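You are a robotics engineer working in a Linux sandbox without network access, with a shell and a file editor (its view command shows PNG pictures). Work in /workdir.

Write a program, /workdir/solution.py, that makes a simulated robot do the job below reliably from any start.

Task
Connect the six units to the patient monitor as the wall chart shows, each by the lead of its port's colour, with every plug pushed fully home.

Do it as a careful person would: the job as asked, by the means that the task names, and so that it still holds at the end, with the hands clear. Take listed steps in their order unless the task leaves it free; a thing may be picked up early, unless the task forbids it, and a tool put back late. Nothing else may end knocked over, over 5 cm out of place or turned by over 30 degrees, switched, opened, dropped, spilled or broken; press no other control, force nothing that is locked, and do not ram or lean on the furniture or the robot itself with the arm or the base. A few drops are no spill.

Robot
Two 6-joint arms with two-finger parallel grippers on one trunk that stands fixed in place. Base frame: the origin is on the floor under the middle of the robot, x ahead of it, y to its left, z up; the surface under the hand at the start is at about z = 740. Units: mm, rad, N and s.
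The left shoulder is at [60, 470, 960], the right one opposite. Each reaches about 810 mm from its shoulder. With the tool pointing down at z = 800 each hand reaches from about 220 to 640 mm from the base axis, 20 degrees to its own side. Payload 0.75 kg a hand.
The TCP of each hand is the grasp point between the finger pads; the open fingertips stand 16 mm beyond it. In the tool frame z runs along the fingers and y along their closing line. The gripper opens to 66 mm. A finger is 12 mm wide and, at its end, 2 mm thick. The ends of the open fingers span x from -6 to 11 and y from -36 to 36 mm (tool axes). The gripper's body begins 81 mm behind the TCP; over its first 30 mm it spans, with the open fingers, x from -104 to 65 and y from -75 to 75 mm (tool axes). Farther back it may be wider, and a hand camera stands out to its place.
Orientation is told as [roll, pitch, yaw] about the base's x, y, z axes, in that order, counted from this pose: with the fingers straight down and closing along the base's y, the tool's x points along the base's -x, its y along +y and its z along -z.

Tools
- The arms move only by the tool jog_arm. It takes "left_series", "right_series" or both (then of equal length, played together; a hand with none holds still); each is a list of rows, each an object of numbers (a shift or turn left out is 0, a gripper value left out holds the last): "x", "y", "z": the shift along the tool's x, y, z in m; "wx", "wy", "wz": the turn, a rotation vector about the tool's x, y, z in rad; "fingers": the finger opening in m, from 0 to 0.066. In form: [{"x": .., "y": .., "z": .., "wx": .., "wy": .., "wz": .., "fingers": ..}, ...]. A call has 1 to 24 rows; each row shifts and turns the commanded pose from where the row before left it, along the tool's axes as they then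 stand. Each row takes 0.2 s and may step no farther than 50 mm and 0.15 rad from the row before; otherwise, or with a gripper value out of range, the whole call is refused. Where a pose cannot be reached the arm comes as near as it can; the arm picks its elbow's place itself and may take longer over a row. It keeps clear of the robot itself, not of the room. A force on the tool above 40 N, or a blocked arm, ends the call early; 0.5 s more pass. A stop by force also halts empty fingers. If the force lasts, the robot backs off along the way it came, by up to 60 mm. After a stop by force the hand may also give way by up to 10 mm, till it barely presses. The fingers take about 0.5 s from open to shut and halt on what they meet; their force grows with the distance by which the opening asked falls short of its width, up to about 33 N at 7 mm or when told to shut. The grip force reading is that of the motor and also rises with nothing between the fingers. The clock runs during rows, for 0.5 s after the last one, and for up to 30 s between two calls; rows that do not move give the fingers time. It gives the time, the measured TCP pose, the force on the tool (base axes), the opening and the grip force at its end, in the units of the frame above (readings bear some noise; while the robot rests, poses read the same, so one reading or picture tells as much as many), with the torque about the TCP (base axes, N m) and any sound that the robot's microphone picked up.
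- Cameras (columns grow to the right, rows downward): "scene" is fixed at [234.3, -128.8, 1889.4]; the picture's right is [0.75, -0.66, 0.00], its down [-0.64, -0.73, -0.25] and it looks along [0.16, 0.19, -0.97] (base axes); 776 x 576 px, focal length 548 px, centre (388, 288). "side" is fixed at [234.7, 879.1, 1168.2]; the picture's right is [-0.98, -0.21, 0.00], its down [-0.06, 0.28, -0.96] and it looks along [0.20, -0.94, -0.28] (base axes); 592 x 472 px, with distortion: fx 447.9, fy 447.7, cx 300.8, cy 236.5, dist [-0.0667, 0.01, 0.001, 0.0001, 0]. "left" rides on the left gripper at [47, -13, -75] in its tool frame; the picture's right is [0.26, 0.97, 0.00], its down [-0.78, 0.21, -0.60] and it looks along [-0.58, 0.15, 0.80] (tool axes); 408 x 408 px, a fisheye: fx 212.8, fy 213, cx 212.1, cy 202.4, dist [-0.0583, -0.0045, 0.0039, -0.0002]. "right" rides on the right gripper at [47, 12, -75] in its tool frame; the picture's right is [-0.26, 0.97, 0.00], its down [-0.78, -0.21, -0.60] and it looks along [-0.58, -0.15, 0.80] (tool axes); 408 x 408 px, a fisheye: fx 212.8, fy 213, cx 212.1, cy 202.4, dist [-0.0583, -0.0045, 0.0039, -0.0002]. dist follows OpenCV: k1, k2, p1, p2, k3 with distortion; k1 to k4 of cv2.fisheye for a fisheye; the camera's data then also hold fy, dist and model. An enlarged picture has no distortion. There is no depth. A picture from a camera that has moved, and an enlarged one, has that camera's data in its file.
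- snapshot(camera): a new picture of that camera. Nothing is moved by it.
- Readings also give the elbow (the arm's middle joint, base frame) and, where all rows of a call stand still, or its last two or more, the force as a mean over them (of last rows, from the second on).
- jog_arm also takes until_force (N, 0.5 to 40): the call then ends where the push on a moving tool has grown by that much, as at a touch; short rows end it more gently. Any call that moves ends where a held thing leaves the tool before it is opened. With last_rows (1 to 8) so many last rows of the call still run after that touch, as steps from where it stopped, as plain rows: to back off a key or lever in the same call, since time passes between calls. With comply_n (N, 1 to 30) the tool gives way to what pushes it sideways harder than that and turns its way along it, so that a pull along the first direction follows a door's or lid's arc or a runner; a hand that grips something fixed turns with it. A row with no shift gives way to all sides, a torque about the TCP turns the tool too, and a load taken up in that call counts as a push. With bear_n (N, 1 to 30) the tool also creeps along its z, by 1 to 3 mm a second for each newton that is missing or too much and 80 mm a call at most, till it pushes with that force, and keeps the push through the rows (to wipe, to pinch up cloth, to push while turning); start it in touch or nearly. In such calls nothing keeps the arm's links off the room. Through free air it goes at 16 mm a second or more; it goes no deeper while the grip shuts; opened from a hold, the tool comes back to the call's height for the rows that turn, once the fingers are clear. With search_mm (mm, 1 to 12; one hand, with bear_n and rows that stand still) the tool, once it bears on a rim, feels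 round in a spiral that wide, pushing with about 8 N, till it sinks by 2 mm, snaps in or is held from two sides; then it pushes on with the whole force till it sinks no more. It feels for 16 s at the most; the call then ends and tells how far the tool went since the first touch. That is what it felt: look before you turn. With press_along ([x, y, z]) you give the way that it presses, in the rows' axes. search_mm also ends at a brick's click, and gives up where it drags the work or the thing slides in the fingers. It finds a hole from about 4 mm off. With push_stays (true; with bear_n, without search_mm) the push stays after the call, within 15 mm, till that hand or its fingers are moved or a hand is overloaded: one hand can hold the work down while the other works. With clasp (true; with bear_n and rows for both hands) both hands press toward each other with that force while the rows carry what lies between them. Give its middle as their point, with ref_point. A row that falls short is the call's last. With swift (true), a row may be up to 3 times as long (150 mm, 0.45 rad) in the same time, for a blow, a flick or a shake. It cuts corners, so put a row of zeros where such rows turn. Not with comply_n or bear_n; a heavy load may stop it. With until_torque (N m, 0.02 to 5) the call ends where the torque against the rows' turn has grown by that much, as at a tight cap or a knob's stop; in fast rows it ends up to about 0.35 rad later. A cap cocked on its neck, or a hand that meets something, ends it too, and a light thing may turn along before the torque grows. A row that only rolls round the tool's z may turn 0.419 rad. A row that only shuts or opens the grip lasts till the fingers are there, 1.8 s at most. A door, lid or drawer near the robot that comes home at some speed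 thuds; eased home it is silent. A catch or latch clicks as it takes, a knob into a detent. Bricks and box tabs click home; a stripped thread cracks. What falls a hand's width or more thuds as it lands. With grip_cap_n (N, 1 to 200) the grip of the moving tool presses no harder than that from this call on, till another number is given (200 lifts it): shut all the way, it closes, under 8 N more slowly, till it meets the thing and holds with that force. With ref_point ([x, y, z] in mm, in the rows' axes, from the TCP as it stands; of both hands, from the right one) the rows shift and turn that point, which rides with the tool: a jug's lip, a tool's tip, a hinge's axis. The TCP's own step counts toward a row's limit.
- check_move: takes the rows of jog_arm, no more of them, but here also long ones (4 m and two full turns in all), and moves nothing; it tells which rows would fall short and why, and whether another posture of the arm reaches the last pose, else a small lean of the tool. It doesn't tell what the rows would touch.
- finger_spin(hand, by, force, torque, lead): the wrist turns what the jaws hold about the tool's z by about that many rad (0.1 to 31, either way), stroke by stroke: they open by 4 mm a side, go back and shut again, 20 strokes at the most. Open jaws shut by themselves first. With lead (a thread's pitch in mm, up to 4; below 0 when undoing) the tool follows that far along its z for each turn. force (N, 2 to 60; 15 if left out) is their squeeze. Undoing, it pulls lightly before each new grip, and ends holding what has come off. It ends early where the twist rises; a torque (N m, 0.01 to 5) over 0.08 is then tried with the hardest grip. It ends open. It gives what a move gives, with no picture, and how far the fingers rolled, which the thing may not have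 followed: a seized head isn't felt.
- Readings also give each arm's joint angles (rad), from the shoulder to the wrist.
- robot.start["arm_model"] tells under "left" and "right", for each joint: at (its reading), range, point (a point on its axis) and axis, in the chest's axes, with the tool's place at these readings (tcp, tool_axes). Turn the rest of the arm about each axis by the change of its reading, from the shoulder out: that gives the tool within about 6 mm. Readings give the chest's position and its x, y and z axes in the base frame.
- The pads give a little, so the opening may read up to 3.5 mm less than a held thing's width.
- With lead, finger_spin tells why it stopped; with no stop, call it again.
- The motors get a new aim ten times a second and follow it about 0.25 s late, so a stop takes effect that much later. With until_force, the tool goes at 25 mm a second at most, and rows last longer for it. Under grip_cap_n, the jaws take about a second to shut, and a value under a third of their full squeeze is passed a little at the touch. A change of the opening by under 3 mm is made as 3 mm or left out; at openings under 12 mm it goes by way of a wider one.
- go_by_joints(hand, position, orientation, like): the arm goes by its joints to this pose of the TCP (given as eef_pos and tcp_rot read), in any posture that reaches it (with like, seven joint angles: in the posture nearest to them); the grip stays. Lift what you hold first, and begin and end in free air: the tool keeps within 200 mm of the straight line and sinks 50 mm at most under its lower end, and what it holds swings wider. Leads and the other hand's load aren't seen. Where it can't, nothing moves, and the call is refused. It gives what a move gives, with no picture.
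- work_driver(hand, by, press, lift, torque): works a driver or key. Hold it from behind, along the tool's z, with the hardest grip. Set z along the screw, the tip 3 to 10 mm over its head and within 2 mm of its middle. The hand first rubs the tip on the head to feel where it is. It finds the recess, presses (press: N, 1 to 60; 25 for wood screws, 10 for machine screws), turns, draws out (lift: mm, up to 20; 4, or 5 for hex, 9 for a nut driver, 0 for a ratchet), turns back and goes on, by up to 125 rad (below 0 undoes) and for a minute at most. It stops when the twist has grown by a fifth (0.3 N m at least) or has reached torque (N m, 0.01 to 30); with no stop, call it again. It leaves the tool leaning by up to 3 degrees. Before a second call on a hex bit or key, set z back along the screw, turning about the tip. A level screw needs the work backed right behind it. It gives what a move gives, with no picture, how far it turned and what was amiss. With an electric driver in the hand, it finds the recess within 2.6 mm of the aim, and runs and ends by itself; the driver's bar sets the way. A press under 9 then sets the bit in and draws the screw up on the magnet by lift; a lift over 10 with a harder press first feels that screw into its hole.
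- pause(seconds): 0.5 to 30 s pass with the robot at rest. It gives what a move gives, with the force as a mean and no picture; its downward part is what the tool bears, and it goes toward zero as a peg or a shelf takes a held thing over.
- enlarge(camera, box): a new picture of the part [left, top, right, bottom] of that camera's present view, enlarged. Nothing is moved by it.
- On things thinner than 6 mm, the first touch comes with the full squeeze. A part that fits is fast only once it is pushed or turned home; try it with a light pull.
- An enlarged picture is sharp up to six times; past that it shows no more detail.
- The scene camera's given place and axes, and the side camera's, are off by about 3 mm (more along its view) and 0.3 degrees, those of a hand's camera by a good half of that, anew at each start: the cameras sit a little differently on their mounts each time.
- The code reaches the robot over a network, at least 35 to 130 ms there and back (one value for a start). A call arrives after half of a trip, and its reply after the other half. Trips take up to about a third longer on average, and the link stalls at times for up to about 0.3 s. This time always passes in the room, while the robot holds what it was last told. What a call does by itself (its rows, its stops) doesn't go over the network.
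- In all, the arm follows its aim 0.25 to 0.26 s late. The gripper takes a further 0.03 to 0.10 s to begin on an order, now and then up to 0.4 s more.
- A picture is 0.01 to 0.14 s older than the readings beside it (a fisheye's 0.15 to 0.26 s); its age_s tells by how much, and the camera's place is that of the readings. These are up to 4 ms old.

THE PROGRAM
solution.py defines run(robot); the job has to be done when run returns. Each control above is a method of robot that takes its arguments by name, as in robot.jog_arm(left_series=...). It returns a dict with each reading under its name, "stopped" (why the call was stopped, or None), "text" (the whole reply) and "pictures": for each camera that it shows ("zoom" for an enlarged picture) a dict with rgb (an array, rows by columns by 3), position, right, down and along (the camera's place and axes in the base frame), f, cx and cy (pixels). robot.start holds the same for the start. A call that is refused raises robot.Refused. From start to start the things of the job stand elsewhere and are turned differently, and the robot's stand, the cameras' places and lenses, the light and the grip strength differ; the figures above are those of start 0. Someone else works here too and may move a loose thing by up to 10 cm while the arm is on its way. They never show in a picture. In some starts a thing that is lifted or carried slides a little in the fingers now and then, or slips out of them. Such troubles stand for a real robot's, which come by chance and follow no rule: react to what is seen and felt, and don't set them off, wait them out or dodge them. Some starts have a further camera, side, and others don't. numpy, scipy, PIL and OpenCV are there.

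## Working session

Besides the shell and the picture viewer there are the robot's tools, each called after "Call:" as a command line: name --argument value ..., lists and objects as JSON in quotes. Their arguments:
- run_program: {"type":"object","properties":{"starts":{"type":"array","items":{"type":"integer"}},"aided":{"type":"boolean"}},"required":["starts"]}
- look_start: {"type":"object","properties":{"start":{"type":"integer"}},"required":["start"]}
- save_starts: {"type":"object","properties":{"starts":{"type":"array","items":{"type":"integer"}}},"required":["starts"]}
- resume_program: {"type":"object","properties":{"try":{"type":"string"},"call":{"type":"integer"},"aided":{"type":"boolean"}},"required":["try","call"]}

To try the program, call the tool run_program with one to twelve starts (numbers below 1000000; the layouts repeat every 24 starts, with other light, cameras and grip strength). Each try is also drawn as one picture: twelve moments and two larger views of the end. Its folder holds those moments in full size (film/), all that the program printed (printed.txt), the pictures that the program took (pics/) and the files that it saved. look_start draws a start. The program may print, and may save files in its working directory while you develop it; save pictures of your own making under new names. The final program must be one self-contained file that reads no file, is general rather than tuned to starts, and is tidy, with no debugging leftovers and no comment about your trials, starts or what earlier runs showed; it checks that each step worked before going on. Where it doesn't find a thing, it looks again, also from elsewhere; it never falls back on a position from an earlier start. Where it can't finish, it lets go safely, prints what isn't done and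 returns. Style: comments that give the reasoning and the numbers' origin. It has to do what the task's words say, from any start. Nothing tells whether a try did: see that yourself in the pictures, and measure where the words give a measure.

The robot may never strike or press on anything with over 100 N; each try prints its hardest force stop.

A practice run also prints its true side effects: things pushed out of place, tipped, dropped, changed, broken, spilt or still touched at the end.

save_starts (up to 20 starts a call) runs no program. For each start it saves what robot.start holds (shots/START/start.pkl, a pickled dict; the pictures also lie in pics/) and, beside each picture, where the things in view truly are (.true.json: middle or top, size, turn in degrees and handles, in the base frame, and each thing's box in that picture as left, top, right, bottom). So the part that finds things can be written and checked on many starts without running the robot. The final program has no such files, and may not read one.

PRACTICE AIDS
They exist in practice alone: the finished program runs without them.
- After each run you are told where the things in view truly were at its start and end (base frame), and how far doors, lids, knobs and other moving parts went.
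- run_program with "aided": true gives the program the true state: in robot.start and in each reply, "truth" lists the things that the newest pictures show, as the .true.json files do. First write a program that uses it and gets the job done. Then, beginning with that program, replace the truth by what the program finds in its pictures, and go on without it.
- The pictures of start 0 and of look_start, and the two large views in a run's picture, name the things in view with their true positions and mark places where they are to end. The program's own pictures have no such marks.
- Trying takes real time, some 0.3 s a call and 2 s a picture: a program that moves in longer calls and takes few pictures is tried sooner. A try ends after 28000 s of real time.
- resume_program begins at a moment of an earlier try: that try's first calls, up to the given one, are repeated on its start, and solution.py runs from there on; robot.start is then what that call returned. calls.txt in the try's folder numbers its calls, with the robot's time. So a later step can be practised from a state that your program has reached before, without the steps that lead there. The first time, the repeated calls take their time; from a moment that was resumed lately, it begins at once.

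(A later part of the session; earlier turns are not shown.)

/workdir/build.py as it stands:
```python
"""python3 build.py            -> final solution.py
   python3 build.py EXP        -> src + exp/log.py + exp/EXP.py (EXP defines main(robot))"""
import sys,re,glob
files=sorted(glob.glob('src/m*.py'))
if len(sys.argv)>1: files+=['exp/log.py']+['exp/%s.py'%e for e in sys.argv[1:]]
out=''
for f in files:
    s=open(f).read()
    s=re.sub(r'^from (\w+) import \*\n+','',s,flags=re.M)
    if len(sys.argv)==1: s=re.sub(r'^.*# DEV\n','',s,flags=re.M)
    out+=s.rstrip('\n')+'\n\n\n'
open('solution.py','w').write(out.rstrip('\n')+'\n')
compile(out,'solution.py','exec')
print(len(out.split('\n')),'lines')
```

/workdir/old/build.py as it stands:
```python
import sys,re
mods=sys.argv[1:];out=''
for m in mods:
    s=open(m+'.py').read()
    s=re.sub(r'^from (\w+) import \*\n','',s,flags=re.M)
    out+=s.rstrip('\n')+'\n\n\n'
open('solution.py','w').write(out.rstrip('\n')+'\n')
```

```bash
cd /workdir && cat src/m7_job.py exp/e11.py exp/log.py exp/common.py
```

```text
from m6_ways import *

# ---------------------------------------------------------------- the job
AIMS = ((0, 0), (0, 0), (0, 1.5), (0, -1.5))  # mm off the port's middle, try by try
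# A tip that has found its hole slides in by 4 mm before its catch resists; the green one by 8, a jack by 12.
FOUND = {'yellow': 6., 'red': 2., 'blue': 2., 'green': 4., 'black': 2., 'orange': 6.}


class Cramped(Trouble):
    """Something lies where the fingers have to go."""


def fuse(T, cov, fit):
    """The belief (T, cov) after a fit that started from it."""
    info, pull = fit.evidence()
    cov = np.linalg.inv(np.linalg.inv(cov) + info)
    return nudge(T, cov @ (pull + info @ offset(T, fit.pose))), cov


def close(A, B, shift, angle):
    d = offset(A, B)
    return norm(d[:3]) < shift and norm(d[3:]) < angle


def between_pads(held):
    """The pads centre a plug and turn it along themselves."""
    axis = held[:3, 0]
    return frame(turn(np.cross(axis, unit(axis * [1, 0, 1]))) @ held[:3, :3], held[:3, 3] * [1, 0, 1])


class Job(Leads):
    def prepare(self):
        for arm in self.arms:
            arm.command(PARK)
        for arm in self.arms:
            self.use(arm)
            self.calibrate(arm)
        for arm in self.arms[::-1]:
            self.use(arm)
            self.find_units(arm)

    def back_up_devices(self):
        """Of the units on one side, those that stand farthest out go first, as they are in the way of the others."""
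        self.back_up_monitor()
        for colour in sorted(COLOURS, key=lambda colour: (self.devices[colour][1, 3] * self.busy.side < 0,
                                                          -self.slack(colour))):
            note('slack', colour, '%.0f' % self.slack(colour))  # DEV
            if self.slack(colour) > 8:
                self.back_up(colour)

    def order(self):
        """The leads in the order that disturbs the others least: a lead drags the plugs that lie in its loop, and
        its cable comes to hang over those that lie between it and its ports."""
        self.loose = {colour: [] for colour in COLOURS}
        for y in self.busy.side * np.array([360, 120, -120, -360]):
            self.overlook(y)
            for colour in COLOURS:
                self.spot_plugs(colour, self.loose[colour])

        def within(points, other):
            hull = cv2.convexHull(np.float32(points)[:, :2].copy())
            return sum(ramp(cv2.pointPolygonTest(hull, T[:2, 3].tolist(), True), -25, 0) for T in self.loose[other])

        harm = {}
        for colour, other in itertools.permutations(COLOURS, 2):
            length = 150 if TIP[colour] > 20 else 250  # of the lead, laid double
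            loop = [apply(T, [x, 0, 0]) for T in self.loose[colour] for x in (0, -length)]
            span = [apply(self.port(colour, name), [x, 0, 0]) for name in (colour, 'monitor') for x in (0, -130)]
            harm[colour, other] = within(loop + span, other) + (within(loop, other) if loop else 0)
        note('harm', {a[:3] + '>' + b[:3]: round(float(h), 1) for (a, b), h in harm.items() if h})  # DEV
        return min(itertools.permutations(('orange', 'yellow', 'blue', 'red', 'black', 'green')),
                   key=lambda order: round(sum(harm[pair] for pair in itertools.combinations(order, 2)), 1))

    def hover(self, colour, plug, way):
        """Goes over a plug and gives its pose as seen from there; a look from straight above cannot tell its roll."""
        self.use(way.arm)
        self.travel(way.arm, way.q, opening=way.grip.opening(plug))
        fit = fit_loose(way.arm.view(plug[:3, 3], 40), colour, plug, self.behind_seats)
        note('standoff', fit.hits, '%.2f' % fit.share, eul(inv(plug) @ fit.pose).round(1), eul(fit.pose).round())  # DEV
        if fit.share < .6 or fit.hits < 45:
            raise Trouble(f'the {colour} plug is no longer where it was')
        return fit

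    def grasp(self, colour, fit, way):
        arm, grip = way.arm, way.grip
        plug, cov = fuse(fit.pose, spread(3, 3, 2, .1, .1, .1), fit)
        arm.glide(shifted(grip.pose(plug, self.table), 12 * grip.leaning(plug)[:3, 2]), rest=2)
        fit = Fit(arm.view(plug[:3, 3], 26), plug, cov + spread(.7, .7, .7, .015, .015, .015), plug_model(colour))
        note('near', fit.hits, '%.2f' % fit.share, eul(inv(plug) @ fit.pose).round(1), eul(fit.pose).round(1))  # DEV
        if fit.share > .5:
            plug = fit.pose
        tool = grip.pose(plug, self.table)
        for _ in range(2):
            arm.creep(tool)
            if close(arm.pose, tool, 1.3, .03):
                break
        note('grip off', eul(inv(plug) @ arm.pose @ inv(tool) @ plug).round(1))  # DEV
        if arm.pose[2, 3] > tool[2, 3] + 5:
            raise Cramped(f'the fingers cannot get down beside the {colour} plug')
        held = between_pads(inv(arm.pose) @ plug)
        arm.grip(0)
        note('shut', arm.opening, 'of %.1f' % grip.width)  # DEV
        # The pads give by 1.3 mm; a body that is taken over its corners may roll onto its faces.
        if not (11.5 if grip.across else 15.5) < arm.opening < grip.width + .8:
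            raise Cramped(f'the fingers shut on {arm.opening:.0f} mm, not on the {colour} plug alone')
        arm.held = held

    def inspect(self, arm, colour):
        """Sees how the plug now sits in the fingers; gives whether that is much as it was."""
        view, before = arm.view(apply(arm.pose, arm.held[:3, 3]), 28), arm.held
        rolls = [0] if close(before, squared(before, 0), 1, .06) else np.radians([0, -12, 12, -24, 24, -36, 36])
        fit = max((fit_held(view, colour, rolled(before, roll)) for roll in rolls), key=lambda fit: fit.share)
        note('in hand', fit.hits, '%.2f' % fit.share, eul(inv(arm.held) @ inv(view.tool) @ fit.pose).round(1), arm.opening)  # DEV
        if arm.opening < 11 or fit.share < .6:
            raise Trouble(f'the {colour} plug is not seen in the fingers')
        arm.held = inv(view.tool) @ fit.pose
        return close(before, arm.held, 3, .05)

    def carry(self, arm, colour, held, goal, onward):
        path = self.carry_path(arm, colour, arm.q, held, goal, onward)
        if not path:
            raise Trouble(f'no free way for the {colour} plug')
        arm.swing(path, stride=30, rest=3)

    def let_go(self, arm):
        arm.relax()
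        arm.grip(max(RELEASE_OPENING, min(arm.opening + 6, 40)))
        arm.held = None
        arm.glide(raised(along(arm.pose, 0, 0, -25), 25), rest=2)

    def lay_down(self, arm, colour, spot):
        self.carry(arm, colour, *self.landing(arm.held, spot))
        self.inspect(arm, colour)
        held, _, (spot,) = self.landing(arm.held, spot)
        arm.glide(spot @ inv(held), rest=2)
        self.let_go(arm)
        self.loose[colour] = [spot]

    def sight_port(self, arm, colour, name):
        def covered(view, P):
            T = inv(view.tool @ arm.held)
            return self.behind_seats(view, P) | (crosses_box(apply(T, view.eye), apply(T, P), [0, 0, 0], BODY + 1) < 1)
        for side in (0, 18, -36):  # the cable may hang across the plate
            if side:
                arm.glide(raised(along(arm.pose, 0, side), 5), rest=3)
            view = arm.view(self.port(colour, name)[:3, 3], 60 if name == 'monitor' else 40)
            if self.sight(view, colour, name, 30, covered):
                return
        raise Trouble(f'the {colour} port of the {label(name)} was not seen')

    def press(self, push, colour, name):
        """Pushes a plug in, harder whenever it stalls. Gives 'home' at its snap, 'missed' where its tip stands on
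        the plate, else 'stuck'."""
        # A unit that stands askew bears on the rail by one corner; a push towards that corner does not turn it.
        skew = wrap(yaw_of(push.line) - yaw_of(self.devices['monitor']))
        slant = -HALF_WIDTH / DEPTH * np.sign(skew) * ramp(abs(skew), .02, .06)
        note('skew %.1f' % np.degrees(skew))  # DEV
        force, length = 2, 4
        while force < 31 and norm(push.arm.force) < 36 and push.tip[0] < 100:
            made = push.step(length, force, slant)
            if 'snap' in push.arm.reply['text']:
                push.step(1.5, force, slant)
                return 'home'
            if made < 1.2 and force > 2 and push.tip[0] < FOUND[colour] + (force > 15):
                return 'missed'
            force, length = (force + (5 if force < 15 else 3), 1.5) if made < 1.5 else (force, 4 if force < 12 else 2)
        return 'stuck'

    def leave(self, push, colour, name):
        """Lets go of a plug in its port; a tip that went deeper than it is long has slid the device."""
        self.devices[name] = along(self.devices[name], max(0, push.tip[0] - TIP[colour] - 1.5))
        self.home.add((colour, name))
        self.let_go(push.arm)

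    def plug_in(self, arm, colour, name):
        for aim in AIMS:
            for _ in range(3):
                self.carry(arm, colour, *self.approach(arm, arm.held, colour, name))
                if self.inspect(arm, colour):
                    break
            self.sight_port(arm, colour, name)
            save(self)  # DEV
            nose = along(for_port(colour, arm.held), BODY[0] + TIP[colour])
            push = Push(arm, nose, along(self.port(colour, name), 0, *aim))
            push.line_up((GAP, 19, 14, 10, 6, 2))
            outcome = self.press(push, colour, name)
            note(outcome.upper(), colour, name, push.tip.round(1))  # DEV
            if outcome != 'missed':  # pulling back now would drag the device along
                self.leave(push, colour, name)
                return outcome == 'home' or self.check(colour, name)
            arm.view(apply(arm.pose, arm.held[:3, 3]), 40)  # DEV
            push.withdraw(GAP)
        raise Trouble(f'the {colour} plug did not go into the {label(name)}')

    def check(self, colour, name):
        """Looks whether a plug sits against its plate. One that stands off is pushed again; one that is gone is no
        longer counted."""
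        view = self.find_device(colour, name, self.behind_seats)
        port = self.port(colour, name)
        fit = fit_loose(view, colour, along(port, -BODY[0]), None)
        # The plug is at its port's height, which settles its distance from the camera.
        x, y, _ = apply(inv(port), view.on_level(view.project(fit.pose[:3, 3]), port[2, 3]))
        note('CHECK', colour, name, fit.hits, '%.2f' % fit.share, 'gap %.1f y %.1f' % (-x - BODY[0], y), eul(inv(port) @ fit.pose).round(1))  # DEV

    def pairs(self, colour, plugs):
        """(plug, device) in the order to be tried. A lead lies as a U and ends as one, so the left plug belongs in
        the left port. The monitor's plug lies nearer the devices; if it goes first, the two strands never cross."""
        names = [name for name in ('monitor', colour) if (colour, name) not in self.home]
        if len(plugs) < 2:
            return [(plugs[0], name) for name in names]
        a, b = plugs
        a_is_left = np.cross((a + b)[:3, 0], (a - b)[:3, 3])[2] > 0
        monitor_is_left = self.devices['monitor'][1, 3] > self.devices[colour][1, 3]
        return list(zip(plugs if a_is_left == monitor_is_left else plugs[::-1], names))

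    def connect(self, colour, cramped):
        """Takes one of a lead's plugs to its port; or, where it cannot go there as it lies, to a better spot."""
        if (colour, 'monitor') in self.home:
            self.find_device(colour, colour)
            if self.slack(colour) > 8:
                self.back_up(colour)
        for plug, name in self.pairs(colour, self.locate(colour)):
            self.task = colour, name
            for _ in range(3):
                way = (not cramped and self.way_in(colour, plug, name)
                       or self.way_round(colour, plug, name, 6 if cramped else 1.5))
                if not way:
                    break
                note('WAY' if way.spot is None else 'ROUND', colour, name, eul(plug).round(), way.arm.hand, np.round(way.grip), way.q, '' if way.spot is None else eul(way.spot).round())  # DEV
                fit = self.hover(colour, plug, way)
                if close(plug, fit.pose, 10, .17):
                    self.grasp(colour, fit, way)
                    way.arm.glide(raised(way.arm.pose, 45))
                    if way.spot is None:
                        return self.plug_in(way.arm, colour, name)
                    return self.lay_down(way.arm, colour, way.spot)
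                plug = fit.pose
        raise Trouble(f'the {colour} plug lies out of reach')

    def recover(self):
        """Frees the hand after trouble: a plug that is still held is laid on the open table."""
        arm = self.busy
        arm.relax()
        if arm.held is not None and arm.opening > 11:
            colour, name = self.task
            tip = apply(inv(self.port(colour, name)) @ arm.pose @ arm.held, [BODY[0] + TIP[colour], 0, 0])
            if tip[0] > FOUND[colour] + 2:
                self.home.add(self.task)
                self.let_go(arm)
                return self.check(colour, name)
            for spot in itertools.islice(self.spots(colour, arm.pose @ arm.held, name), 25):
                if self.carry_path(arm, colour, arm.q, *self.landing(arm.held, spot)):
                    return self.lay_down(arm, colour, spot)
        if arm.pose[2, 3] < self.table + 50 or arm.held is not None:
            self.let_go(arm)

    def work(self, order):
        for colour in order:
            cramped, troubles = False, 0
            for _ in range(8):
                if len(self.seats(colour)) == 2 or troubles == 3:
                    break
                save(self)  # DEV
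                try:
                    self.connect(colour, cramped)
                    cramped = False
                except Trouble as trouble:
                    trouble_seen(self, trouble)  # DEV
                    cramped, troubles = isinstance(trouble, Cramped), troubles + 1
                    self.recover()
def main(robot):
    if robot.start['time']>1: B=again(robot)
    else:
        B=Job(robot);B.prepare();save(B)
    try:
        if not hasattr(B,'sequence'):
            B.survey=None;B.loose={};B.back_up_devices();B.sequence=B.order();note('ORDER',B.sequence)
        for _ in range(2): B.work(B.sequence)
        save(B)
        for k in sorted(B.home,key=lambda k:B.port(*k)[1,3]): B.check(*k)
        for y in (-300,0,300): B.overlook(y)
        B.park(B.busy)
    except Abort: pass
    finally: print('home',len(B.home))
import pickle,time,traceback,os,io
np.set_printoptions(precision=2,suppress=True,linewidth=200)
class Log:
    def __init__(s,robot): s.robot=robot;s.log=[('start',{},robot.start)];s.start=robot.start;s.Refused=robot.Refused;s.t=0
    def __getattr__(s,n):
        if n.startswith('__'): raise AttributeError(n)
        def f(**k):
            t=time.time();r=getattr(s.robot,n)(**k);s.t+=time.time()-t;s.log.append((n,k,r));return r
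        return f
    def save(s): pickle.dump(s.log,open('log.pkl','wb'))
ROBOT=None
def run(robot):
    global ROBOT
    ROBOT=robot=Log(robot);t=time.time()
    try: main(robot)
    finally:
        robot.save();print('calls',len(robot.log)-1,'real %.0f s, in calls %.0f s'%(time.time()-t,robot.t))
def eul(T): return np.r_[T[:3,3],np.degrees(Rotation.from_matrix(T[:3,:3]).as_euler('xyz'))]
def fromeul(e): return frame(Rotation.from_euler('xyz',np.radians(e[3:])).as_matrix(),e[:3])
BASE=0
def N(): return len(ROBOT.log)-1+BASE
def note(*a):
    with open('notes.txt','a') as f: print(N(),*a,file=f)

def save(B):
    for a in B.arms: a.robot=None
    class P(pickle.Pickler):
        def persistent_id(s,o): return 'BASE' if isinstance(o,np.ndarray) and o.dtype==np.float32 and o.size>100000 and o is not getattr(getattr(B,'survey',0),'rgb',0) else o.__name__ if isinstance(o,type) and globals().get(o.__name__) is o and o.__module__==Arm.__module__ else None
    P(open('state_%d.pkl'%N(),'wb')).dump(B);note('saved')
    r=[r for _,_,r in ROBOT.log if 'left_eef_pos' in r][-1];pickle.dump((r['time'],np.add(r['left_eef_pos'],r['right_eef_pos'])),open('state_%d.key'%N(),'wb'))
    for a in B.arms: a.robot=ROBOT
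def restore(run,n):
    global BASE
    class U(pickle.Unpickler):
        def persistent_load(s,p): return globals()[p]
    B=U(open('/workdir/runs/%s/state_%d.pkl'%(run,n),'rb')).load();BASE=n
    for a in B.arms: a.robot=ROBOT
    return B
def extra(r): return [l for l in r['text'].split('\n') if l and not l.startswith(('left_','right_','time','chest','left joints allow','right joints allow','stops so far'))]
class Abort(Exception): pass
LIMIT=[3]
def trouble_seen(B,t):
    note('TROUBLE',t);print(N(),t);LIMIT[0]-=1
    if LIMIT[0]<=0:
        B.busy.view();raise Abort
def prepare(robot):
    B=Job(robot)
    for a in B.arms: a.command(PARK)
    for a in B.arms:
        B.calibrate(a);B.park(a)
    for a in B.arms:
        B.use(a);B.find_units(a)
    save(B);return B
def say(A,P,col,tag):
    note(tag,eul(inv(P)@along(A.pose@A.held,14+TIP[col])).round(1),'F',(P[:3,:3].T@A.force).round(0),A.opening,*extra(A.reply))
def raw(A,rows,**k):
    A.read(ROBOT.jog_arm(**{A.hand+'_series':rows},**k));A.aim=A.readings.copy()
def watch(P,start=0,cam='side'):
    c=pickle.load(open('/workdir/shots/%d/start.pkl'%start,'rb'))['pictures'][cam]
    X=apply(inv(camera_pose(c)),apply(P,[-10,0,0]));u,v=X[:2]/X[2]*c['f']+[c['cx'],c['cy']]
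    ROBOT.enlarge(camera=cam,box=[int(u-49),int(v-39),int(u+49),int(v+39)])
def upto(B,col,name):
    plugs=sorted(B.locate(col),key=lambda T:T[0,3])
    for plug in plugs[::-1 if name=='monitor' else 1]:
        way=B.way_in(col,plug,name)
        if way: break
    A=way[0];B.pick(col,plug,*way);B.inspect(A,col);B.carry(A,col,*B.approach(A,A.held,col,name));B.inspect(A,col);B.sight_port(A,col,name);save(B);return A
def again(robot):
    """the saved state that belongs to the moment this run resumes at"""
    import glob
    best=None
    for f in sorted(glob.glob('/workdir/runs/*/state_*.key')):
        k=pickle.load(open(f,'rb'))
        d=abs(k[0]-robot.start['time'])+np.abs(np.array(k[1])-robot.start['left_eef_pos']-np.array(robot.start['right_eef_pos'])).sum()
        if best is None or d<=best[0]: best=d,f
    f=best[1];print('restored',f[14:],'%.1f'%best[0]);return restore(f.split('/')[-2],int(f.split('_')[-1][:-4]))
```

```bash
cd /workdir && cat src/m5_scene.py src/m4_room.py
```

```text
from m4_room import *

# ---------------------------------------------------------------- the bench
STAND = box(np.eye(4), [-400, -610, 0], [182, 610, 834], 8)  # the slab that carries the arms
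OPEN = 66.
UNIT_PLACES = np.r_[-120:100:3.], np.r_[-620:-140:3., 140:620:3.]  # where units are looked for, beside the monitor
DEPTH, HALF_WIDTH = 110., 34.  # of a unit
PARK = np.array([0., -.45, 1.75, 0., 1.5, 0.])               # drawn back, clear of the bench and of the other arm


def label(name):
    return name if name == 'monitor' else name + ' unit'


def sight_pose(arm, eye, target, towards, roll):
    """The tool pose that puts the camera at eye and the target in the direction towards (tool axes)."""
    line = unit(target - eye)
    level = unit(np.cross([0, 0, 1], line))
    R = turn(roll * line) @ Rotation.align_vectors([line, level], [unit(towards), [0, 1, 0]], [1e4, 1])[0].as_matrix()
    return frame(R, eye - R @ arm.mount[:3, 3])


class Bench:
    """What is known of the monitor and the units, and moves that keep clear of them."""

    def __init__(self, robot):
        self.arms = [Arm(robot, hand) for hand in SHOULDER]
        self.calibration = Calibration(self.arms)
        self.devices = self.calibration.devices
        self.rng = np.random.default_rng(1)
        self.busy = None  # the arm that is out over the bench

    @property
    def table(self):
        return self.calibration.table

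    def obstacles(self, margin):
        boxes = [STAND, box(np.eye(4), [-100, -900, 0], [1200, 900, self.table - 4], margin)]
        if 'monitor' not in self.devices:
            return boxes + [box(np.eye(4), [440, -900, 0], [1200, 900, 960], margin)]
        monitor = self.devices['monitor']
        boxes += [box(monitor, [0, -121, -40], [112, 121, 172], margin), box(monitor, [130, -900, -40], [400, 900, 900], 0)]
        if all(colour in self.devices for colour in COLOURS):
            return boxes + [box(self.devices[colour], [0, -35, -40], [112, 35, 112], margin) for colour in COLOURS]
        return boxes + [box(monitor, [-50, -700, -40], [200, 700, 112], margin)]

    def hidden(self, view, P):
        """Whether a device stands between the camera and the points."""
        covered = np.zeros(P.shape[:-1], bool)
        for name, T in self.devices.items():
            centre, half = ([57, 0, 65], [55, 120, 105]) if name == 'monitor' else ([57, 0, 10], [55, 34, 50])
            covered |= crosses_box(apply(inv(T), view.eye), apply(inv(T), P), centre, half) < 1
        return covered

    def free(self, arm, margin, ends=(), opening=None, held=None):
        """A test of postures. The margin shrinks towards the ends of a move, which may lie close to things."""
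        boxes, ends = self.obstacles(margin), [links(arm.hand, q)[3] for q in ends]

        def test(qs):
            share = np.min([np.ones(len(qs))] + [norm(links(arm.hand, qs)[3] - end) / 150 for end in ends], 0)
            return arm.within(qs, .03) & (clearance(arm, qs, boxes, opening or arm.opening, held, share) > 0)
        return test

    def travel(self, arm, q, margin=25, opening=None):
        route = plan(arm.q, q, self.free(arm, margin, [arm.q, q], opening), self.rng)
        if route is None:
            raise Trouble(f'no free way for the {arm.hand} arm')
        arm.swing(route, rest=3, fingers=opening)

    def park(self, arm):
        self.travel(arm, PARK)

    def use(self, arm):
        if self.busy not in (None, arm):
            self.park(self.busy)
        self.busy = arm

    def arm_near(self, point, overlap=110):
        """The arm on the point's side; near the middle, the one that is out already."""
        return self.busy if abs(point[1]) < overlap else self.arms[int(point[1] < 0)]

    def viewpoints(self, arm, target, low, high, count, margin, roll=.3):
        """Postures from which the camera, somewhere in the box low to high, sees the target past the fingers."""
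        options = []
        for _ in range(count):
            towards = np.array([5, 0, 16]) - arm.mount[:3, 3] + self.rng.uniform([0, -12, 0], [18, 12, 0])
            T = sight_pose(arm, self.rng.uniform(low, high), target, towards, self.rng.uniform(-roll, roll))
            options += [q for q in arm.postures(T) if abs(q[4]) > .25]
        options = np.reshape(options, (-1, 6))
        return options[self.free(arm, margin)(options)] if len(options) else options

    def calibrate(self, arm, wanted=7):
        """Sights the monitor from the postures that tell most about the arm's errors."""
        count = 0
        for _ in range(2 * wanted):
            if count < 2:
                target = apply(self.devices['monitor'], [0, 0, 50]) if self.devices else np.array([520., 0, 820])
                options = self.viewpoints(arm, target, [170, -120, 960], [260, 120, 1060], 20, 70)
                q = min(options, key=lambda q: norm(q - arm.q) - 3 * np.sign(q[4]))
            else:
                monitor = self.devices['monitor']
                target = apply(monitor, [0, 0, 55])
                options = self.viewpoints(arm, target, target + [-330, -230, 30], target + [-170, 230, 220], 80, 50, 1.)
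                precision = np.linalg.inv(spread(.7, .7, .7, .003, .003, .003))
                q = max(options, key=lambda q: np.linalg.slogdet(
                    np.eye(6) + precision @ self.calibration.doubt('monitor', arm, q))[1] - .1 * norm(q - arm.q))
            self.travel(arm, q, 45)
            view = arm.view(target, 170 if count == 0 else 135)
            guess = find_row(view, self.table + PORT_HEIGHT)
            if guess is None:
                note('no row')  # DEV
                continue
            fit = Fit(view, guess, spread(8, 4, 4, .07, .07, .07), device_model('monitor'))
            note(arm.hand, q, fit.hits, '%.2f' % fit.share, eul(fit.pose))  # DEV
            if fit.share > .7 and fit.hits > 200:
                self.calibration.add('monitor', fit)
                note('     ', np.degrees(arm.offsets), eul(self.devices['monitor']), self.table)  # DEV
                count += 1
                if count == wanted:
                    return
        if count < 4:
            raise Trouble('the monitor was not found')

    def face(self, arm, target, low, high):
        """Turns the camera on a target, by the nearest free posture that has it in a box relative to the target."""
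        options = self.viewpoints(arm, target, target + low, target + high, 30, 30)
        if not len(options):
            raise Trouble(f'the {arm.hand} camera finds no place to look from')
        self.travel(arm, min(options, key=lambda q: norm(q - arm.q) - 3 * np.sign(q[4])), opening=OPEN)

    def find_units(self, arm):
        """Looks along the arm's side of the monitor, further views following only while a unit is missing."""
        monitor = self.devices['monitor']
        for y, x in ((240, -250), (370, -250), (170, -170), (300, -170), (450, -220), (540, -250), (280, -300)):
            if sum((T[1, 3] - monitor[1, 3]) * arm.side > 100 for T in self.devices.values()) == 3:
                return
            target = apply(monitor, [-15, arm.side * y, 0])
            self.face(arm, target, [x - 30, -60, 150], [x + 30, 60, 200])
            view = arm.view(target, 125)
            for colour in COLOURS:
                guess = None if colour in self.devices else find_plate(view, monitor, colour, *UNIT_PLACES)
                if guess is not None:
                    fit = Fit(view, guess, spread(3, 3, 1, .004, .004, .2), device_model(colour))
                    note(colour, fit.hits, eul(inv(monitor) @ fit.pose))  # DEV
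                    if fit.share > .7 and fit.hits > 55:
                        self.calibration.add(colour, fit)

    def port(self, colour, name):
        return along(self.devices[name], 0, ROW[colour] if name == 'monitor' else 0)

    def sight(self, view, colour, name, reach, hidden=None):
        """Whether the view shows a device's plate within reach of where it was; if so, the device is placed anew."""
        found = find_plate(view, self.port(colour, name), colour, np.r_[-reach:reach:3.], np.r_[-reach:reach:1.5])
        for port in [self.port(colour, name)][:name == 'monitor'] + [found][:found is not None]:
            guess = port @ inv(self.port(colour, name)) @ self.devices[name]
            for yaw in (.01, .06) if name == 'monitor' else (.08, .3):
                fit = Fit(view, guess, spread(4, 2.5, 1, .003, .003, yaw), device_model(name), hidden)
                note('port', name, fit.hits, '%.2f' % fit.share, eul(inv(self.devices[name]) @ fit.pose))  # DEV
                if fit.hits > 40 and fit.share > .62:
                    self.devices[name] = level(fit.pose)
                    return True
        return False

    def find_device(self, colour, name, hidden=None):
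        """Looks for a device where it was, then more widely and from elsewhere."""
        target = self.port(colour, name)[:3, 3]
        arm = self.arm_near(target)
        self.use(arm)
        for reach, back, side in ((45, 150, 0), (120, 230, 0), (120, 200, 90), (120, 200, -90)):
            self.face(arm, target, [-back - 40, side - 35, 150], [-back, side + 35, 200])
            view = arm.view(target, reach + 20)
            if self.sight(view, colour, name, reach, hidden):
                return view
        raise Trouble(f'the {colour} port of the {label(name)} was not found')

    def slack(self, name):
        """How far a unit stands before the rail. All devices are equally deep, and the monitor stands against it."""
        rear = apply(inv(self.devices['monitor']) @ self.devices[name], lattice([DEPTH], (-HALF_WIDTH, HALF_WIDTH), [0]))
        return DEPTH - rear[:, 0].max()

    def fingertips_before(self, arm, line, opening):
        """Brings the fingertips before a device's face, ready to push along a line."""
        options = []
        for tilt in np.radians([45, 55, 35]):
            nose = frame((turn([0, -tilt, 0]) @ DOWN).T, [0, 0, 15.5])  # between the fingertips' front corners
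            for q in arm.postures(along(line, -30) @ inv(nose)):
                path = arm.follow(q, [along(line, -8) @ inv(nose)])
                if path and self.free(arm, 3, opening=opening)(np.array(path)).all():
                    options.append((norm(q - arm.q) + 25 * max(0, .4 - abs(q[4])) + 8 * abs(tilt - np.pi / 4), nose, q))
        if not options:
            raise Trouble('a device that stands off the rail cannot be reached')
        _, nose, q = min(options, key=lambda option: option[0])
        self.travel(arm, q, opening=opening)
        push = Push(arm, nose, line)
        push.line_up((16, 9, 2))
        return push

    def back_up_monitor(self):
        """Slides the monitor against the rail: pushed at an outer port it gives way to 14 N, and a plug takes up to
        25. The hands push at its two ends, always the one that lags, so that it ends square."""
        ahead = turn([0, 0, np.median([yaw_of(T) for T in self.devices.values()])])[:, 0]
        pushes = [self.fingertips_before(arm, along(self.devices['monitor'], 0, 90 * arm.side), 18)
                  for arm in sorted(self.arms, key=lambda arm: arm is not self.busy)]
        forces = dict.fromkeys(pushes, 10)
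        while forces:
            push = min(forces, key=lambda push: push.point @ ahead)
            if push.step(3, forces[push]) < 2:
                forces[push] += 3
            if forces[push] > 19 or push.tip[0] > 130:
                del forces[push]
        right, left = sorted((push.point for push in pushes), key=lambda point: point[1])
        self.devices['monitor'] = upright([*(left + right)[:2] / 2, self.table + PORT_HEIGHT],
                                          np.arctan2(right[0] - left[0], left[1] - right[1]))
        note('backed monitor', [push.tip.round(1) for push in pushes])  # DEV
        for push in pushes:
            push.withdraw(40)
        self.park(pushes[1].arm)
        self.find_device('blue', 'monitor')

    def back_up(self, colour):
        """Slides a unit straight back until the rail holds it: it gives way to 2 N."""
        arm = self.arm_near(self.devices[colour][:3, 3], 0)
        self.use(arm)
        push = self.fingertips_before(arm, self.devices[colour], 30)
        while push.tip[0] < 130 and (push.step(8, 3) > 3 or push.step(2.5, 7) > 1.2):
            pass
        self.devices[colour] = along(push.line, max(0, push.tip[0] - 1))
        note('backed', colour, push.tip, 'slack %.0f' % self.slack(colour))  # DEV
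        push.withdraw(40)
from m3_arm import *

# ---------------------------------------------------------------- keeping clear
def box(T, low, high, margin):
    """An obstacle: the box from low to high in the frame T, to be cleared by margin."""
    low, high = np.array(low, float), np.array(high, float)
    return inv(along(T, *(low + high) / 2)), (high - low) / 2, margin


def shell(low, high, spacing=24):
    """Points on the faces of a box."""
    grid = np.array(list(itertools.product(*(np.linspace(a, b, int((b - a) / spacing) + 2) for a, b in zip(low, high)))))
    return grid[(np.isclose(grid, low) | np.isclose(grid, high)).any(1)]


# The hand in the tool frame, from side views of it: sections through a finger (z, the two ends in x, thickness),
# and the finger rail, the motor, the camera, and the housing that stands out on the other side.
FINGER_SECTIONS = np.array([[16, 0, 10, 2], [0, -5, 13, 7], [-18, -11, 17, 13], [-37, -17, 23, 20], [-54, -25, 33, 35],
                            [-80, -25, 27, 42]], float)
HAND_POINTS = np.vstack([shell([-25, -58, -100], [25, 58, -62]), shell([-32, -35, -150], [32, 35, -100]),
                         shell([44, -25, -90], [68, 25, -70]),
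                         [[x, y, z] for y in (-22, 0, 22) for x, z in ((-102, -96), (-111, -117), (-75, -138), (-66, -112),
                                                                      (-84, -104), (-93, -128), (-48, -120))]])
ARM_RADIUS = 36.


def hand_points(opening):
    z = np.r_[16:-37:-9, -45, -54, -67, -80]
    near, far, thick = (np.interp(-z, -FINGER_SECTIONS[:, 0], column) for column in FINGER_SECTIONS[:, 1:].T)
    fingers = [np.c_[x, side * (opening / 2 + y), z] for x in (near, far) for y in (0 * thick, thick) for side in (-1, 1)]
    return np.vstack(fingers + [HAND_POINTS])


def clearance(arm, qs, boxes, opening, held=None, share=1):
    """For each posture, how many mm the arm (and a held plug's points) keeps beyond a share of the boxes' margins."""
    joints, _, R, tcp = links(arm.hand, np.atleast_2d(qs))
    local = hand_points(opening) if held is None else np.vstack([hand_points(opening), held])
    hand = local @ R.transpose(0, 2, 1) + tcp[:, None]
    elbow, wrist = joints[:, 2:3], joints[:, 3:4]
    limbs = np.hstack([elbow + np.linspace(0, 1, 8)[:, None] * (wrist - elbow), wrist + 35 * R[:, None, :, 2]])
    points = np.hstack([hand, limbs])
    radii = np.r_[np.zeros(len(local)), np.full(limbs.shape[1], ARM_RADIUS)]
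    # The hand must also stay off its own upper arm.
    upper = elbow - SHOULDER[arm.hand]
    lever = hand - SHOULDER[arm.hand]
    foot = np.clip((lever * upper).sum(-1) / (UPPER @ UPPER), 0, 1)
    least = norm(lever - foot[..., None] * upper).min(1) - 75
    middle = (points.min((0, 1)) + points.max((0, 1))) / 2
    extent = np.ptp(points, axis=(0, 1)) / 2 + ARM_RADIUS
    for into, half, margin in boxes:
        if (np.abs(apply(into, middle)) - np.abs(into[:3, :3]) @ extent - half).max() < margin + 30:
            beyond = np.abs(apply(into, points)) - half
            distance = norm(np.maximum(beyond, 0)) + np.minimum(beyond.max(-1), 0)
            least = np.minimum(least, (distance - radii).min(1) - share * margin)
    return np.minimum(least, 30)


def plan(start, goal, free, rng, tries=150):
    """A joint path from start to goal whose postures all pass free(); None if none is found.

    Two random trees grow towards each other (RRT-connect); the path is then straightened.
    """
    def open_way(a, b):
        qs = np.linspace(a, b, int(norm((b - a) * [3, 3, 3, 1, 1.5, 1]) / .07) + 2)[1:]
        return free(qs[::-4]).all() and free(qs).all()

    if open_way(start, goal):
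        return [goal]
    trees = [[start]], [[goal]]
    for i in range(tries):
        grown, other = trees[i % 2], trees[1 - i % 2]
        # Raising the arm is what mostly helps, so the samples lean that way.
        aim = start + rng.uniform(-.1, 1.1) * (goal - start) + rng.normal([0, -.3, -.05, 0, 0, 0], [.2, .25, .25, .4, .4, .4])
        branch = min(grown, key=lambda path: norm(path[-1] - aim))
        aim = branch[-1] + (aim - branch[-1]) * min(1, rng.uniform(.2, 1.5) / norm(aim - branch[-1]))
        if not open_way(branch[-1], aim):
            continue
        grown.append(branch + [aim])
        for rest in sorted(other, key=lambda path: norm(path[-1] - aim))[:2]:
            if open_way(aim, rest[-1]):
                path = (grown[-1] + rest[::-1])[::-1 if i % 2 else 1]
                route, at = [], 0
                while at < len(path) - 1:
                    at = next(k for k in range(len(path) - 1, at, -1) if k == at + 1 or open_way(path[at], path[k]))
                    route.append(path[at])
                return route
    return None


# ---------------------------------------------------------------- calibration
class Calibration:
    """Finds the joints' zero errors, the cameras' mounts, the table's height and the devices' places together.

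    The readings are degrees off, but by constant errors of the joints. Every sighting of an upright device
    whose port lies at a known height constrains these errors, and a least-squares fit over all sightings
    leaves about 0.5 mm.
    """
    # Doubt before any sighting: waist, shoulder, elbow and the three wrist joints, then the camera's mount.
    ARM_DOUBT = np.array([.03, .012, .012, .08, .05, .08, 2.5, 2.5, 2.5, .004, .004, .004])

    def __init__(self, arms):
        self.arms, self.sightings, self.devices, self.table = arms, [], {}, TABLE
        self.cov = spread(*np.tile(self.ARM_DOUBT, len(arms)), 2.)

    def slopes(self, name, arm, q):
        """How the device's pose as seen from posture q changes with each unknown."""
        T, tool = self.devices[name], forward(arm.hand, q)
        first = 12 * len(self.arms)
        a, d = 12 * self.arms.index(arm), first + 1 + 3 * list(self.devices).index(name)
        J = np.zeros((6, first + 1 + 3 * len(self.devices)))
        J[:, a:a + 6] = -adjoint(inv(T) @ tool) @ jacobian(arm.hand, q)
        J[:, a + 6:a + 12] = -adjoint(inv(T) @ tool @ arm.mount)
        J[2, first] = J[0, d] = J[1, d + 1] = J[5, d + 2] = 1
        return J

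    def doubt(self, name, arm, q):
        J = self.slopes(name, arm, q)
        return J @ self.cov @ J.T

    def add(self, name, fit):
        self.sightings.append((name, fit.view, inv(fit.view.pose) @ fit.pose, *fit.evidence()))
        self.devices.setdefault(name, fit.pose)
        first, count = 12 * len(self.arms), len(self.devices)
        prior = np.r_[np.tile(self.ARM_DOUBT, len(self.arms)), 2., np.tile([300, 300, 1], count)] ** -2.
        for _ in range(4):
            for key, T in self.devices.items():
                self.devices[key] = upright([*T[:2, 3], self.table + PORT_HEIGHT], yaw_of(T))
            known = np.concatenate([np.r_[arm.offsets, offset(arm.given_mount, arm.mount)] for arm in self.arms])
            H, g = np.diag(prior), -prior * np.r_[known, self.table - TABLE, np.zeros(3 * count)]
            for key, view, seen, info, pull in self.sightings:
                view.place()
                J = self.slopes(key, view.arm, view.readings + view.arm.offsets)
                miss = offset(seen, inv(view.pose) @ self.devices[key])
                H, g = H + J.T @ info @ J, g + J.T @ (pull - info @ miss)
            step = np.linalg.solve(H, g)
            for arm, change in zip(self.arms, step[:first].reshape(-1, 12)):
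                arm.offsets, arm.mount = arm.offsets + change[:6], nudge(arm.mount, change[6:])
            self.table += step[first]
            for key, (x, y, yaw) in zip(list(self.devices), step[first + 1:].reshape(-1, 3)):
                self.devices[key] = nudge(self.devices[key], np.array([x, y, step[first], 0, 0, yaw]))
        self.cov = np.linalg.inv(H)
```

```bash
cd /workdir && cat src/m6_ways.py
```

```text
from m5_scene import *

# ---------------------------------------------------------------- finding plugs, and ways to move them
RELEASE_OPENING = 28.  # clear of the neighbours on the monitor, 36 mm away
STANDOFF = 55.         # from this high over a plug the camera sees it clear of the fingers
GAP = 25.              # between tip and device while the port is sighted
Way = collections.namedtuple('Way', 'arm grip q spot')  # q: the posture over the plug; spot: where to lay it, if at all


def fingertips(opening):
    return lattice((0, 10), (-opening / 2 - 2, opening / 2 + 2), [15.5])


def underside(plug):
    return plug[2, 3] - np.abs(plug[2, :3]) @ (BODY - 2) - 2


class Grip(collections.namedtuple('Grip', 'tilt flipped across clear')):
    """The hand leans back by tilt degrees, towards the cable or (flipped) the tip, and is rolled against the plug by
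    across degrees. The fingertips stay clear mm over the table."""

    @property
    def width(self):
        return 2 * (np.abs(turn([np.radians(self.across), 0, 0])[1]) @ (BODY - 2) + 2)

    def leaning(self, plug):
        return rolled(plug, np.radians(self.across))

    def opening(self, plug):
        """9 mm to spare on each side is still clear of a twin 46 mm away. A hand that leans aside opens less, as its
        lower finger meets the table."""
        return self.width + (18 if abs(self.leaning(plug)[2, 1]) < .12 and self.clear < 4 else 9)

    def pose(self, plug, table):
        """The middle of the pads on the middle of the body, as far down on it as the table allows."""
        leaning, tips = self.leaning(plug), fingertips(self.opening(plug))
        R = Rotation.from_euler('yz', [-self.tilt, 180 * self.flipped], degrees=True).as_matrix() @ DOWN
        tool = leaning @ frame(R, [-.8 - (R @ [5, 0, 8])[0], 0, 1 - BODY[2] - (tips @ R.T)[:, 2].min()])
        lowest = min(table, underside(plug)) + self.clear - 4.5 * abs(leaning[2, 1])  # that finger rises as it shuts
        return shifted(tool, max(0, lowest - apply(tool, tips)[:, 2].min()) * leaning[:3, 2] / leaning[2, 2])


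def acrosses(colour, plug):
    """How to roll the hand against a plug: square to it if the hand then leans by 30 degrees at most, else over its
    corners."""
    roll = np.degrees(roll_of(plug))
    square = [across for across in ((0, 90, -90) if colour in ROUND else [0]) if abs(roll + across) <= 30]
    if square and abs(roll + square[0]) < 12:
        return square
    return square + [np.clip(roll, -most, most) - roll for most in ([0] if colour in ROUND else (30, 15, 0))
                     if most < abs(roll)]


def plugging_grips(colour, plug, name):
    """The hand stands 104 mm out towards the tall monitor, so it must lean back by 43 degrees there; from 48 degrees
    on its camera would touch the table. The units are low and allow a steeper hand."""
    return [Grip(tilt, False, across, 1) for across in acrosses(colour, plug)
            for tilt in ([45] if name == 'monitor' else (45, 35, 25))]


def shifting_grips(colour, plug, clear):
    """Any grip will do for laying a plug elsewhere. Those that lean aside reach plugs close to the robot's stand."""
    first = acrosses(colour, plug)[0]
    leans = ([(tilt, across) for across in acrosses(colour, plug) for tilt in (20, 0, 45, -25)]
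             + [(tilt, first + side * more) for more in (12, 20, 28) for side in (-1, 1) for tilt in (0, 30)])
    return [Grip(tilt, flipped, across, clear) for tilt, across in leans for flipped in (False, True)
            if abs(np.degrees(roll_of(plug)) + across) < 33]


def squared(held, most):
    """A held plug's frame, rolled towards the pads until it is at most so many rad off them."""
    angle = np.arctan(held[1, 2] / held[1, 1])
    return rolled(held, angle - np.clip(angle, -most, most))


def for_port(colour, held):
    return squared(held, 0 if colour in ROUND else np.pi)


def plug_points(colour):
    return np.array([[BODY[0] + TIP[colour], 0, 0], [BODY[0], 9, -7], [BODY[0], -9, -7], [-BODY[0] - RELIEF, 0, -3]])


class Leads(Bench):
    """What is known of the plugs, and the ways in which they can be moved."""

    def __init__(self, robot):
        super().__init__(robot)
        self.home = set()   # (colour, device) of the plugs that are in
        self.loose = {}     # each lead's loose plugs, as last seen
        self.survey = None  # the latest whole picture of the table

    def seats(self, colour=None):
        """Poses of the plugs that are in."""
        return [along(self.port(*key), -BODY[0]) for key in sorted(self.home) if colour in (None, key[0])]

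    def obstacles(self, margin):
        return super().obstacles(margin) + [box(T, [-30, -9, -7], BODY, min(margin, 12)) for T in self.seats()]

    def floor(self):
        """The monitor's frame, at the height of a lying plug's middle."""
        return upright([*self.devices['monitor'][:2, 3], self.table + BODY[2]], yaw_of(self.devices['monitor']))

    def behind_seats(self, view, P):
        covered = np.zeros(P.shape[:-1], bool)
        for T in self.seats():
            covered |= crosses_box(apply(inv(T), view.eye), apply(inv(T), P), [0, 0, 0], BODY + 2) < 1
        return covered

    def off_table(self, view, P):
        """Points that cannot show a loose plug: behind a device or a plug that is in, or beyond the devices."""
        return self.hidden(view, P) | self.behind_seats(view, P) | (apply(inv(self.floor()), P)[..., 0] > 40)

    def overlook(self, y):
        target = apply(self.floor(), [-60, y, 0])
        arm = self.arm_near(target)
        self.use(arm)
        self.face(arm, target, [-180, -40, 300], [-120, 40, 360])
        self.survey = arm.view()

    def spot_plugs(self, colour, plugs):
        """Adds to plugs those that the survey hints at and an enlargement bears out."""
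        middle = apply(self.floor(), [-190, apply(inv(self.floor()), self.survey.eye)[1], 0])
        for hint in find_plugs(self.survey, colour, middle, 290, self.off_table):
            if len(plugs + self.seats(colour)) < 2 and all(norm((hint - plug)[:3, 3]) > 25 for plug in plugs):
                view = self.busy.view(hint[:3, 3], 75)
                for guess in find_plugs(view, colour, hint[:3, 3], 105, self.off_table)[:3]:
                    if len(plugs + self.seats(colour)) < 2 and all(norm((guess - plug)[:2, 3]) > 15 for plug in plugs):
                        fit = fit_loose(view, colour, guess, self.off_table)
                        note('  fit', colour, fit.hits, '%.2f' % fit.share, eul(fit.pose).round().astype(int).tolist())  # DEV
                        if fit.share > .7 and fit.hits > 60:
                            plugs.append(fit.pose)

    def locate(self, colour):
        """The lead's loose plugs; they are looked for where they were last seen, then all along the table."""
        floor, plugs = self.floor(), []
        expected = np.mean([(inv(floor) @ T)[1, 3] for T in self.loose.get(colour) or [self.devices[colour]]])
        for count, y in enumerate([expected] + sorted((-420, -250, -80, 80, 250, 420), key=lambda y: abs(y - expected))):
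            self.overlook(y)
            self.spot_plugs(colour, plugs)
            if len(plugs + self.seats(colour)) == 2 or plugs and count >= 2:
                self.loose[colour] = plugs
                return plugs
        raise Trouble(f'no loose {colour} plug was found')

    def grasps(self, plug, grips):
        """(way, the plug in the tool frame) wherever the open hand can go down on the plug."""
        plug = raised(plug, max(0, self.table - underside(plug)))
        for grip, arm in itertools.product(grips, self.arms):
            tool = grip.pose(plug, self.table)
            for q in arm.postures(tool):
                free = self.free(arm, 0, opening=grip.opening(plug))
                path = abs(q[4]) > .15 and free(q[None])[0] and arm.follow(q, [raised(tool, STANDOFF)])
                if path and free(np.array(path)).all():
                    yield Way(arm, grip, path[-1], None), inv(tool) @ plug

    def carry_path(self, arm, colour, q, held, goal, onward):
        """Postures that take a held plug level and low to goal, from where it can go on to onward; or None.

        The straight way comes first, then ways that swing out over the open table or turn early or late. None of
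        them takes the plug farther from its other end, if that is in, than the two ends of the way do.
        """
        ends = arm.postures(onward[-1] @ inv(held))
        if not ends or not self.free(arm, 0, opening=RELEASE_OPENING)(np.array(ends)).any():
            return None
        start, back = forward(arm.hand, q) @ held, -self.floor()[:3, 0]
        angle, points = wrap(yaw_of(goal) - yaw_of(start)), apply(held, plug_points(colour))
        angles = [angle, angle - 2 * np.pi * np.sign(angle)][:1 + int(abs(angle) > 2.6)]
        for angle, (away, up, share) in itertools.product(angles, ((0, 0, .5), (45, 10, .5), (45, 10, .9), (45, 10, .1),
                                                                   (0, 70, .5), (100, 30, .5))):
            via = upright((start + goal)[:3, 3] / 2 + away * back + [0, 0, up], yaw_of(start) + share * angle)
            if any(norm(via[:3, 3] - T[:3, 3]) > max(180, *norm(np.array([start, goal])[:, :3, 3] - T[:3, 3])) + 10
                   for T in self.seats(colour)) or max(share, 1 - share) * abs(angle) > 3:
                continue
            path = arm.follow(q, [via @ inv(held), goal @ inv(held)])
            rest = path and arm.follow(path[-1], [T @ inv(held) for T in onward])
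            if (rest and min(abs(q[4]) for q in rest) > .2
                    and self.free(arm, 15, [q, path[-1]], 2 * BODY[1], points)(np.array(path)).all()
                    and self.free(arm, 0, opening=RELEASE_OPENING)(np.array(rest)).all()):
                return path

    def approach(self, arm, held, colour, name):
        """For carry_path: the plug's pose for the look at a port, and its poses from there until it is in. For the
        look it is held so high that the camera sees the plate below it, and a little aside, as its cable is."""
        held = for_port(colour, held)
        port, reach, eye = self.port(colour, name), BODY[0] + TIP[colour], apply(inv(held), arm.mount[:3, 3])
        rise = PLATE[1] / 2 + 5 + BODY[2] + (eye[2] + BODY[2]) * (BODY[0] + reach + GAP) / max(40, -eye[0] - BODY[0])
        return (held, along(port, -reach - GAP, -6 * np.sign(eye[1]), min(rise, 95)),
                [along(port, -reach - GAP), along(port, -BODY[0])])

    def landing(self, held, spot):
        """For carry_path: the poses that set a plug down on a spot, with plug and fingertips just off the table."""
        carried = squared(held, .4)
        tool = spot @ inv(carried)
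        lowest = min(underside(tool @ held), apply(tool, fingertips(RELEASE_OPENING))[:, 2].min())
        spot = raised(spot, self.table + 1.5 - lowest)
        return carried, raised(spot, 35), [spot]

    def way_in(self, colour, plug, name):
        """The best way that takes a plug to a port in one go; or None."""
        options = []
        for way, held in self.grasps(plug, plugging_grips(colour, plug, name)):
            path = self.carry_path(way.arm, colour, way.q, *self.approach(way.arm, held, colour, name))
            if path:
                # Short ways are best, a square grip, and a well bent wrist at both ends, where the hand must be exact.
                cost = (np.abs(np.diff([way.q] + path, axis=0)).sum() + 15 * max(0, .45 - abs(way.q[4]))
                        + 25 * max(0, .45 - abs(path[-1][4])) - .05 * way.grip.tilt + 2 * (way.q[4] < 0)
                        + 5 * acrosses(colour, plug).index(way.grip.across))
                options.append((cost, way))
        return min(options, key=lambda option: option[0], default=(0, None))[1]

    def clutter(self, colour, spots):
        """The part of the table round each spot that other leads cover, or that the last look did not show."""
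        P = np.array([apply(T, lattice(np.r_[-25:36:3], np.r_[-24:25:3], [-3])) for T in spots])
        uv = self.survey.project(P)
        rgb = self.survey.sample(uv, self.survey.rgb)
        covered = np.max([likeness(rgb, other) * (.3 if other == colour else 1) for other in HUE], 0)
        covered += ramp(rgb.max(-1) / np.median(rgb.max(-1)), .6, .42) * pale(rgb) * (.3 if colour == 'black' else 1)
        return np.where(self.survey.inside(uv) & ~self.survey.behind_fingers(uv), covered, .05).mean(1)

    def spots(self, colour, plug, name):
        """Places on the open table from which the plug can go into the port; bare and near ones first."""
        floor, port = self.floor(), self.port(colour, name)[:3, 3]
        y = np.clip(apply(inv(floor), plug[:3, 3])[1], -400, 400)
        spots = [floor @ upright([x, y + more, 0], yaw) for x in np.r_[-100:-261:-32] for more in np.r_[-210:211:30]
                 for yaw in np.radians(np.r_[-90:91:30]) if abs(y + more) < 430]
        for seat in self.seats(colour):  # the lead is known to span its two ports, and to reach to where it is
            span = max(170, norm(seat[:3, 3] - port), norm((seat - plug)[:3, 3]) - 20)
            spots = [T for T in spots if norm((T - seat)[:3, 3]) < span]
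        twins = sorted(self.loose[colour], key=lambda T: norm((T - plug)[:3, 3]))[1:]
        costs = 2500 * self.clutter(colour, spots) + [
            norm((T - plug)[:2, 3]) + .5 * norm(T[:3, 3] - port) + 40 * abs(wrap(yaw_of(T) - yaw_of(plug)))
            + 20 * abs(wrap(yaw_of(T) - yaw_of(floor))) + sum(10 * max(0, 50 - norm((T - twin)[:3, 3])) for twin in twins)
            for T in spots]
        for i in np.argsort(costs):
            # The stiff cable may shift and turn the plug as it is let go.
            if all(self.way_in(colour, spots[i] @ upright([0, 10 * side, 0], .25 * side), name) for side in (-1, 1)):
                yield spots[i]

    def way_round(self, colour, plug, name, clear):
        """A way to a better spot, for a plug that cannot go into its port from where it lies; or None."""
        grasps = list(itertools.islice(self.grasps(plug, shifting_grips(colour, plug, clear)), 12))
        for spot in itertools.islice(self.spots(colour, plug, name), 25 if grasps else 0):
            for way, held in grasps:
                if self.carry_path(way.arm, colour, way.q, *self.landing(held, spot)):
                    return way._replace(spot=spot)
        return None
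```

```bash
cd /workdir && python3 build.py common e11
```

```text
1829 lines
```

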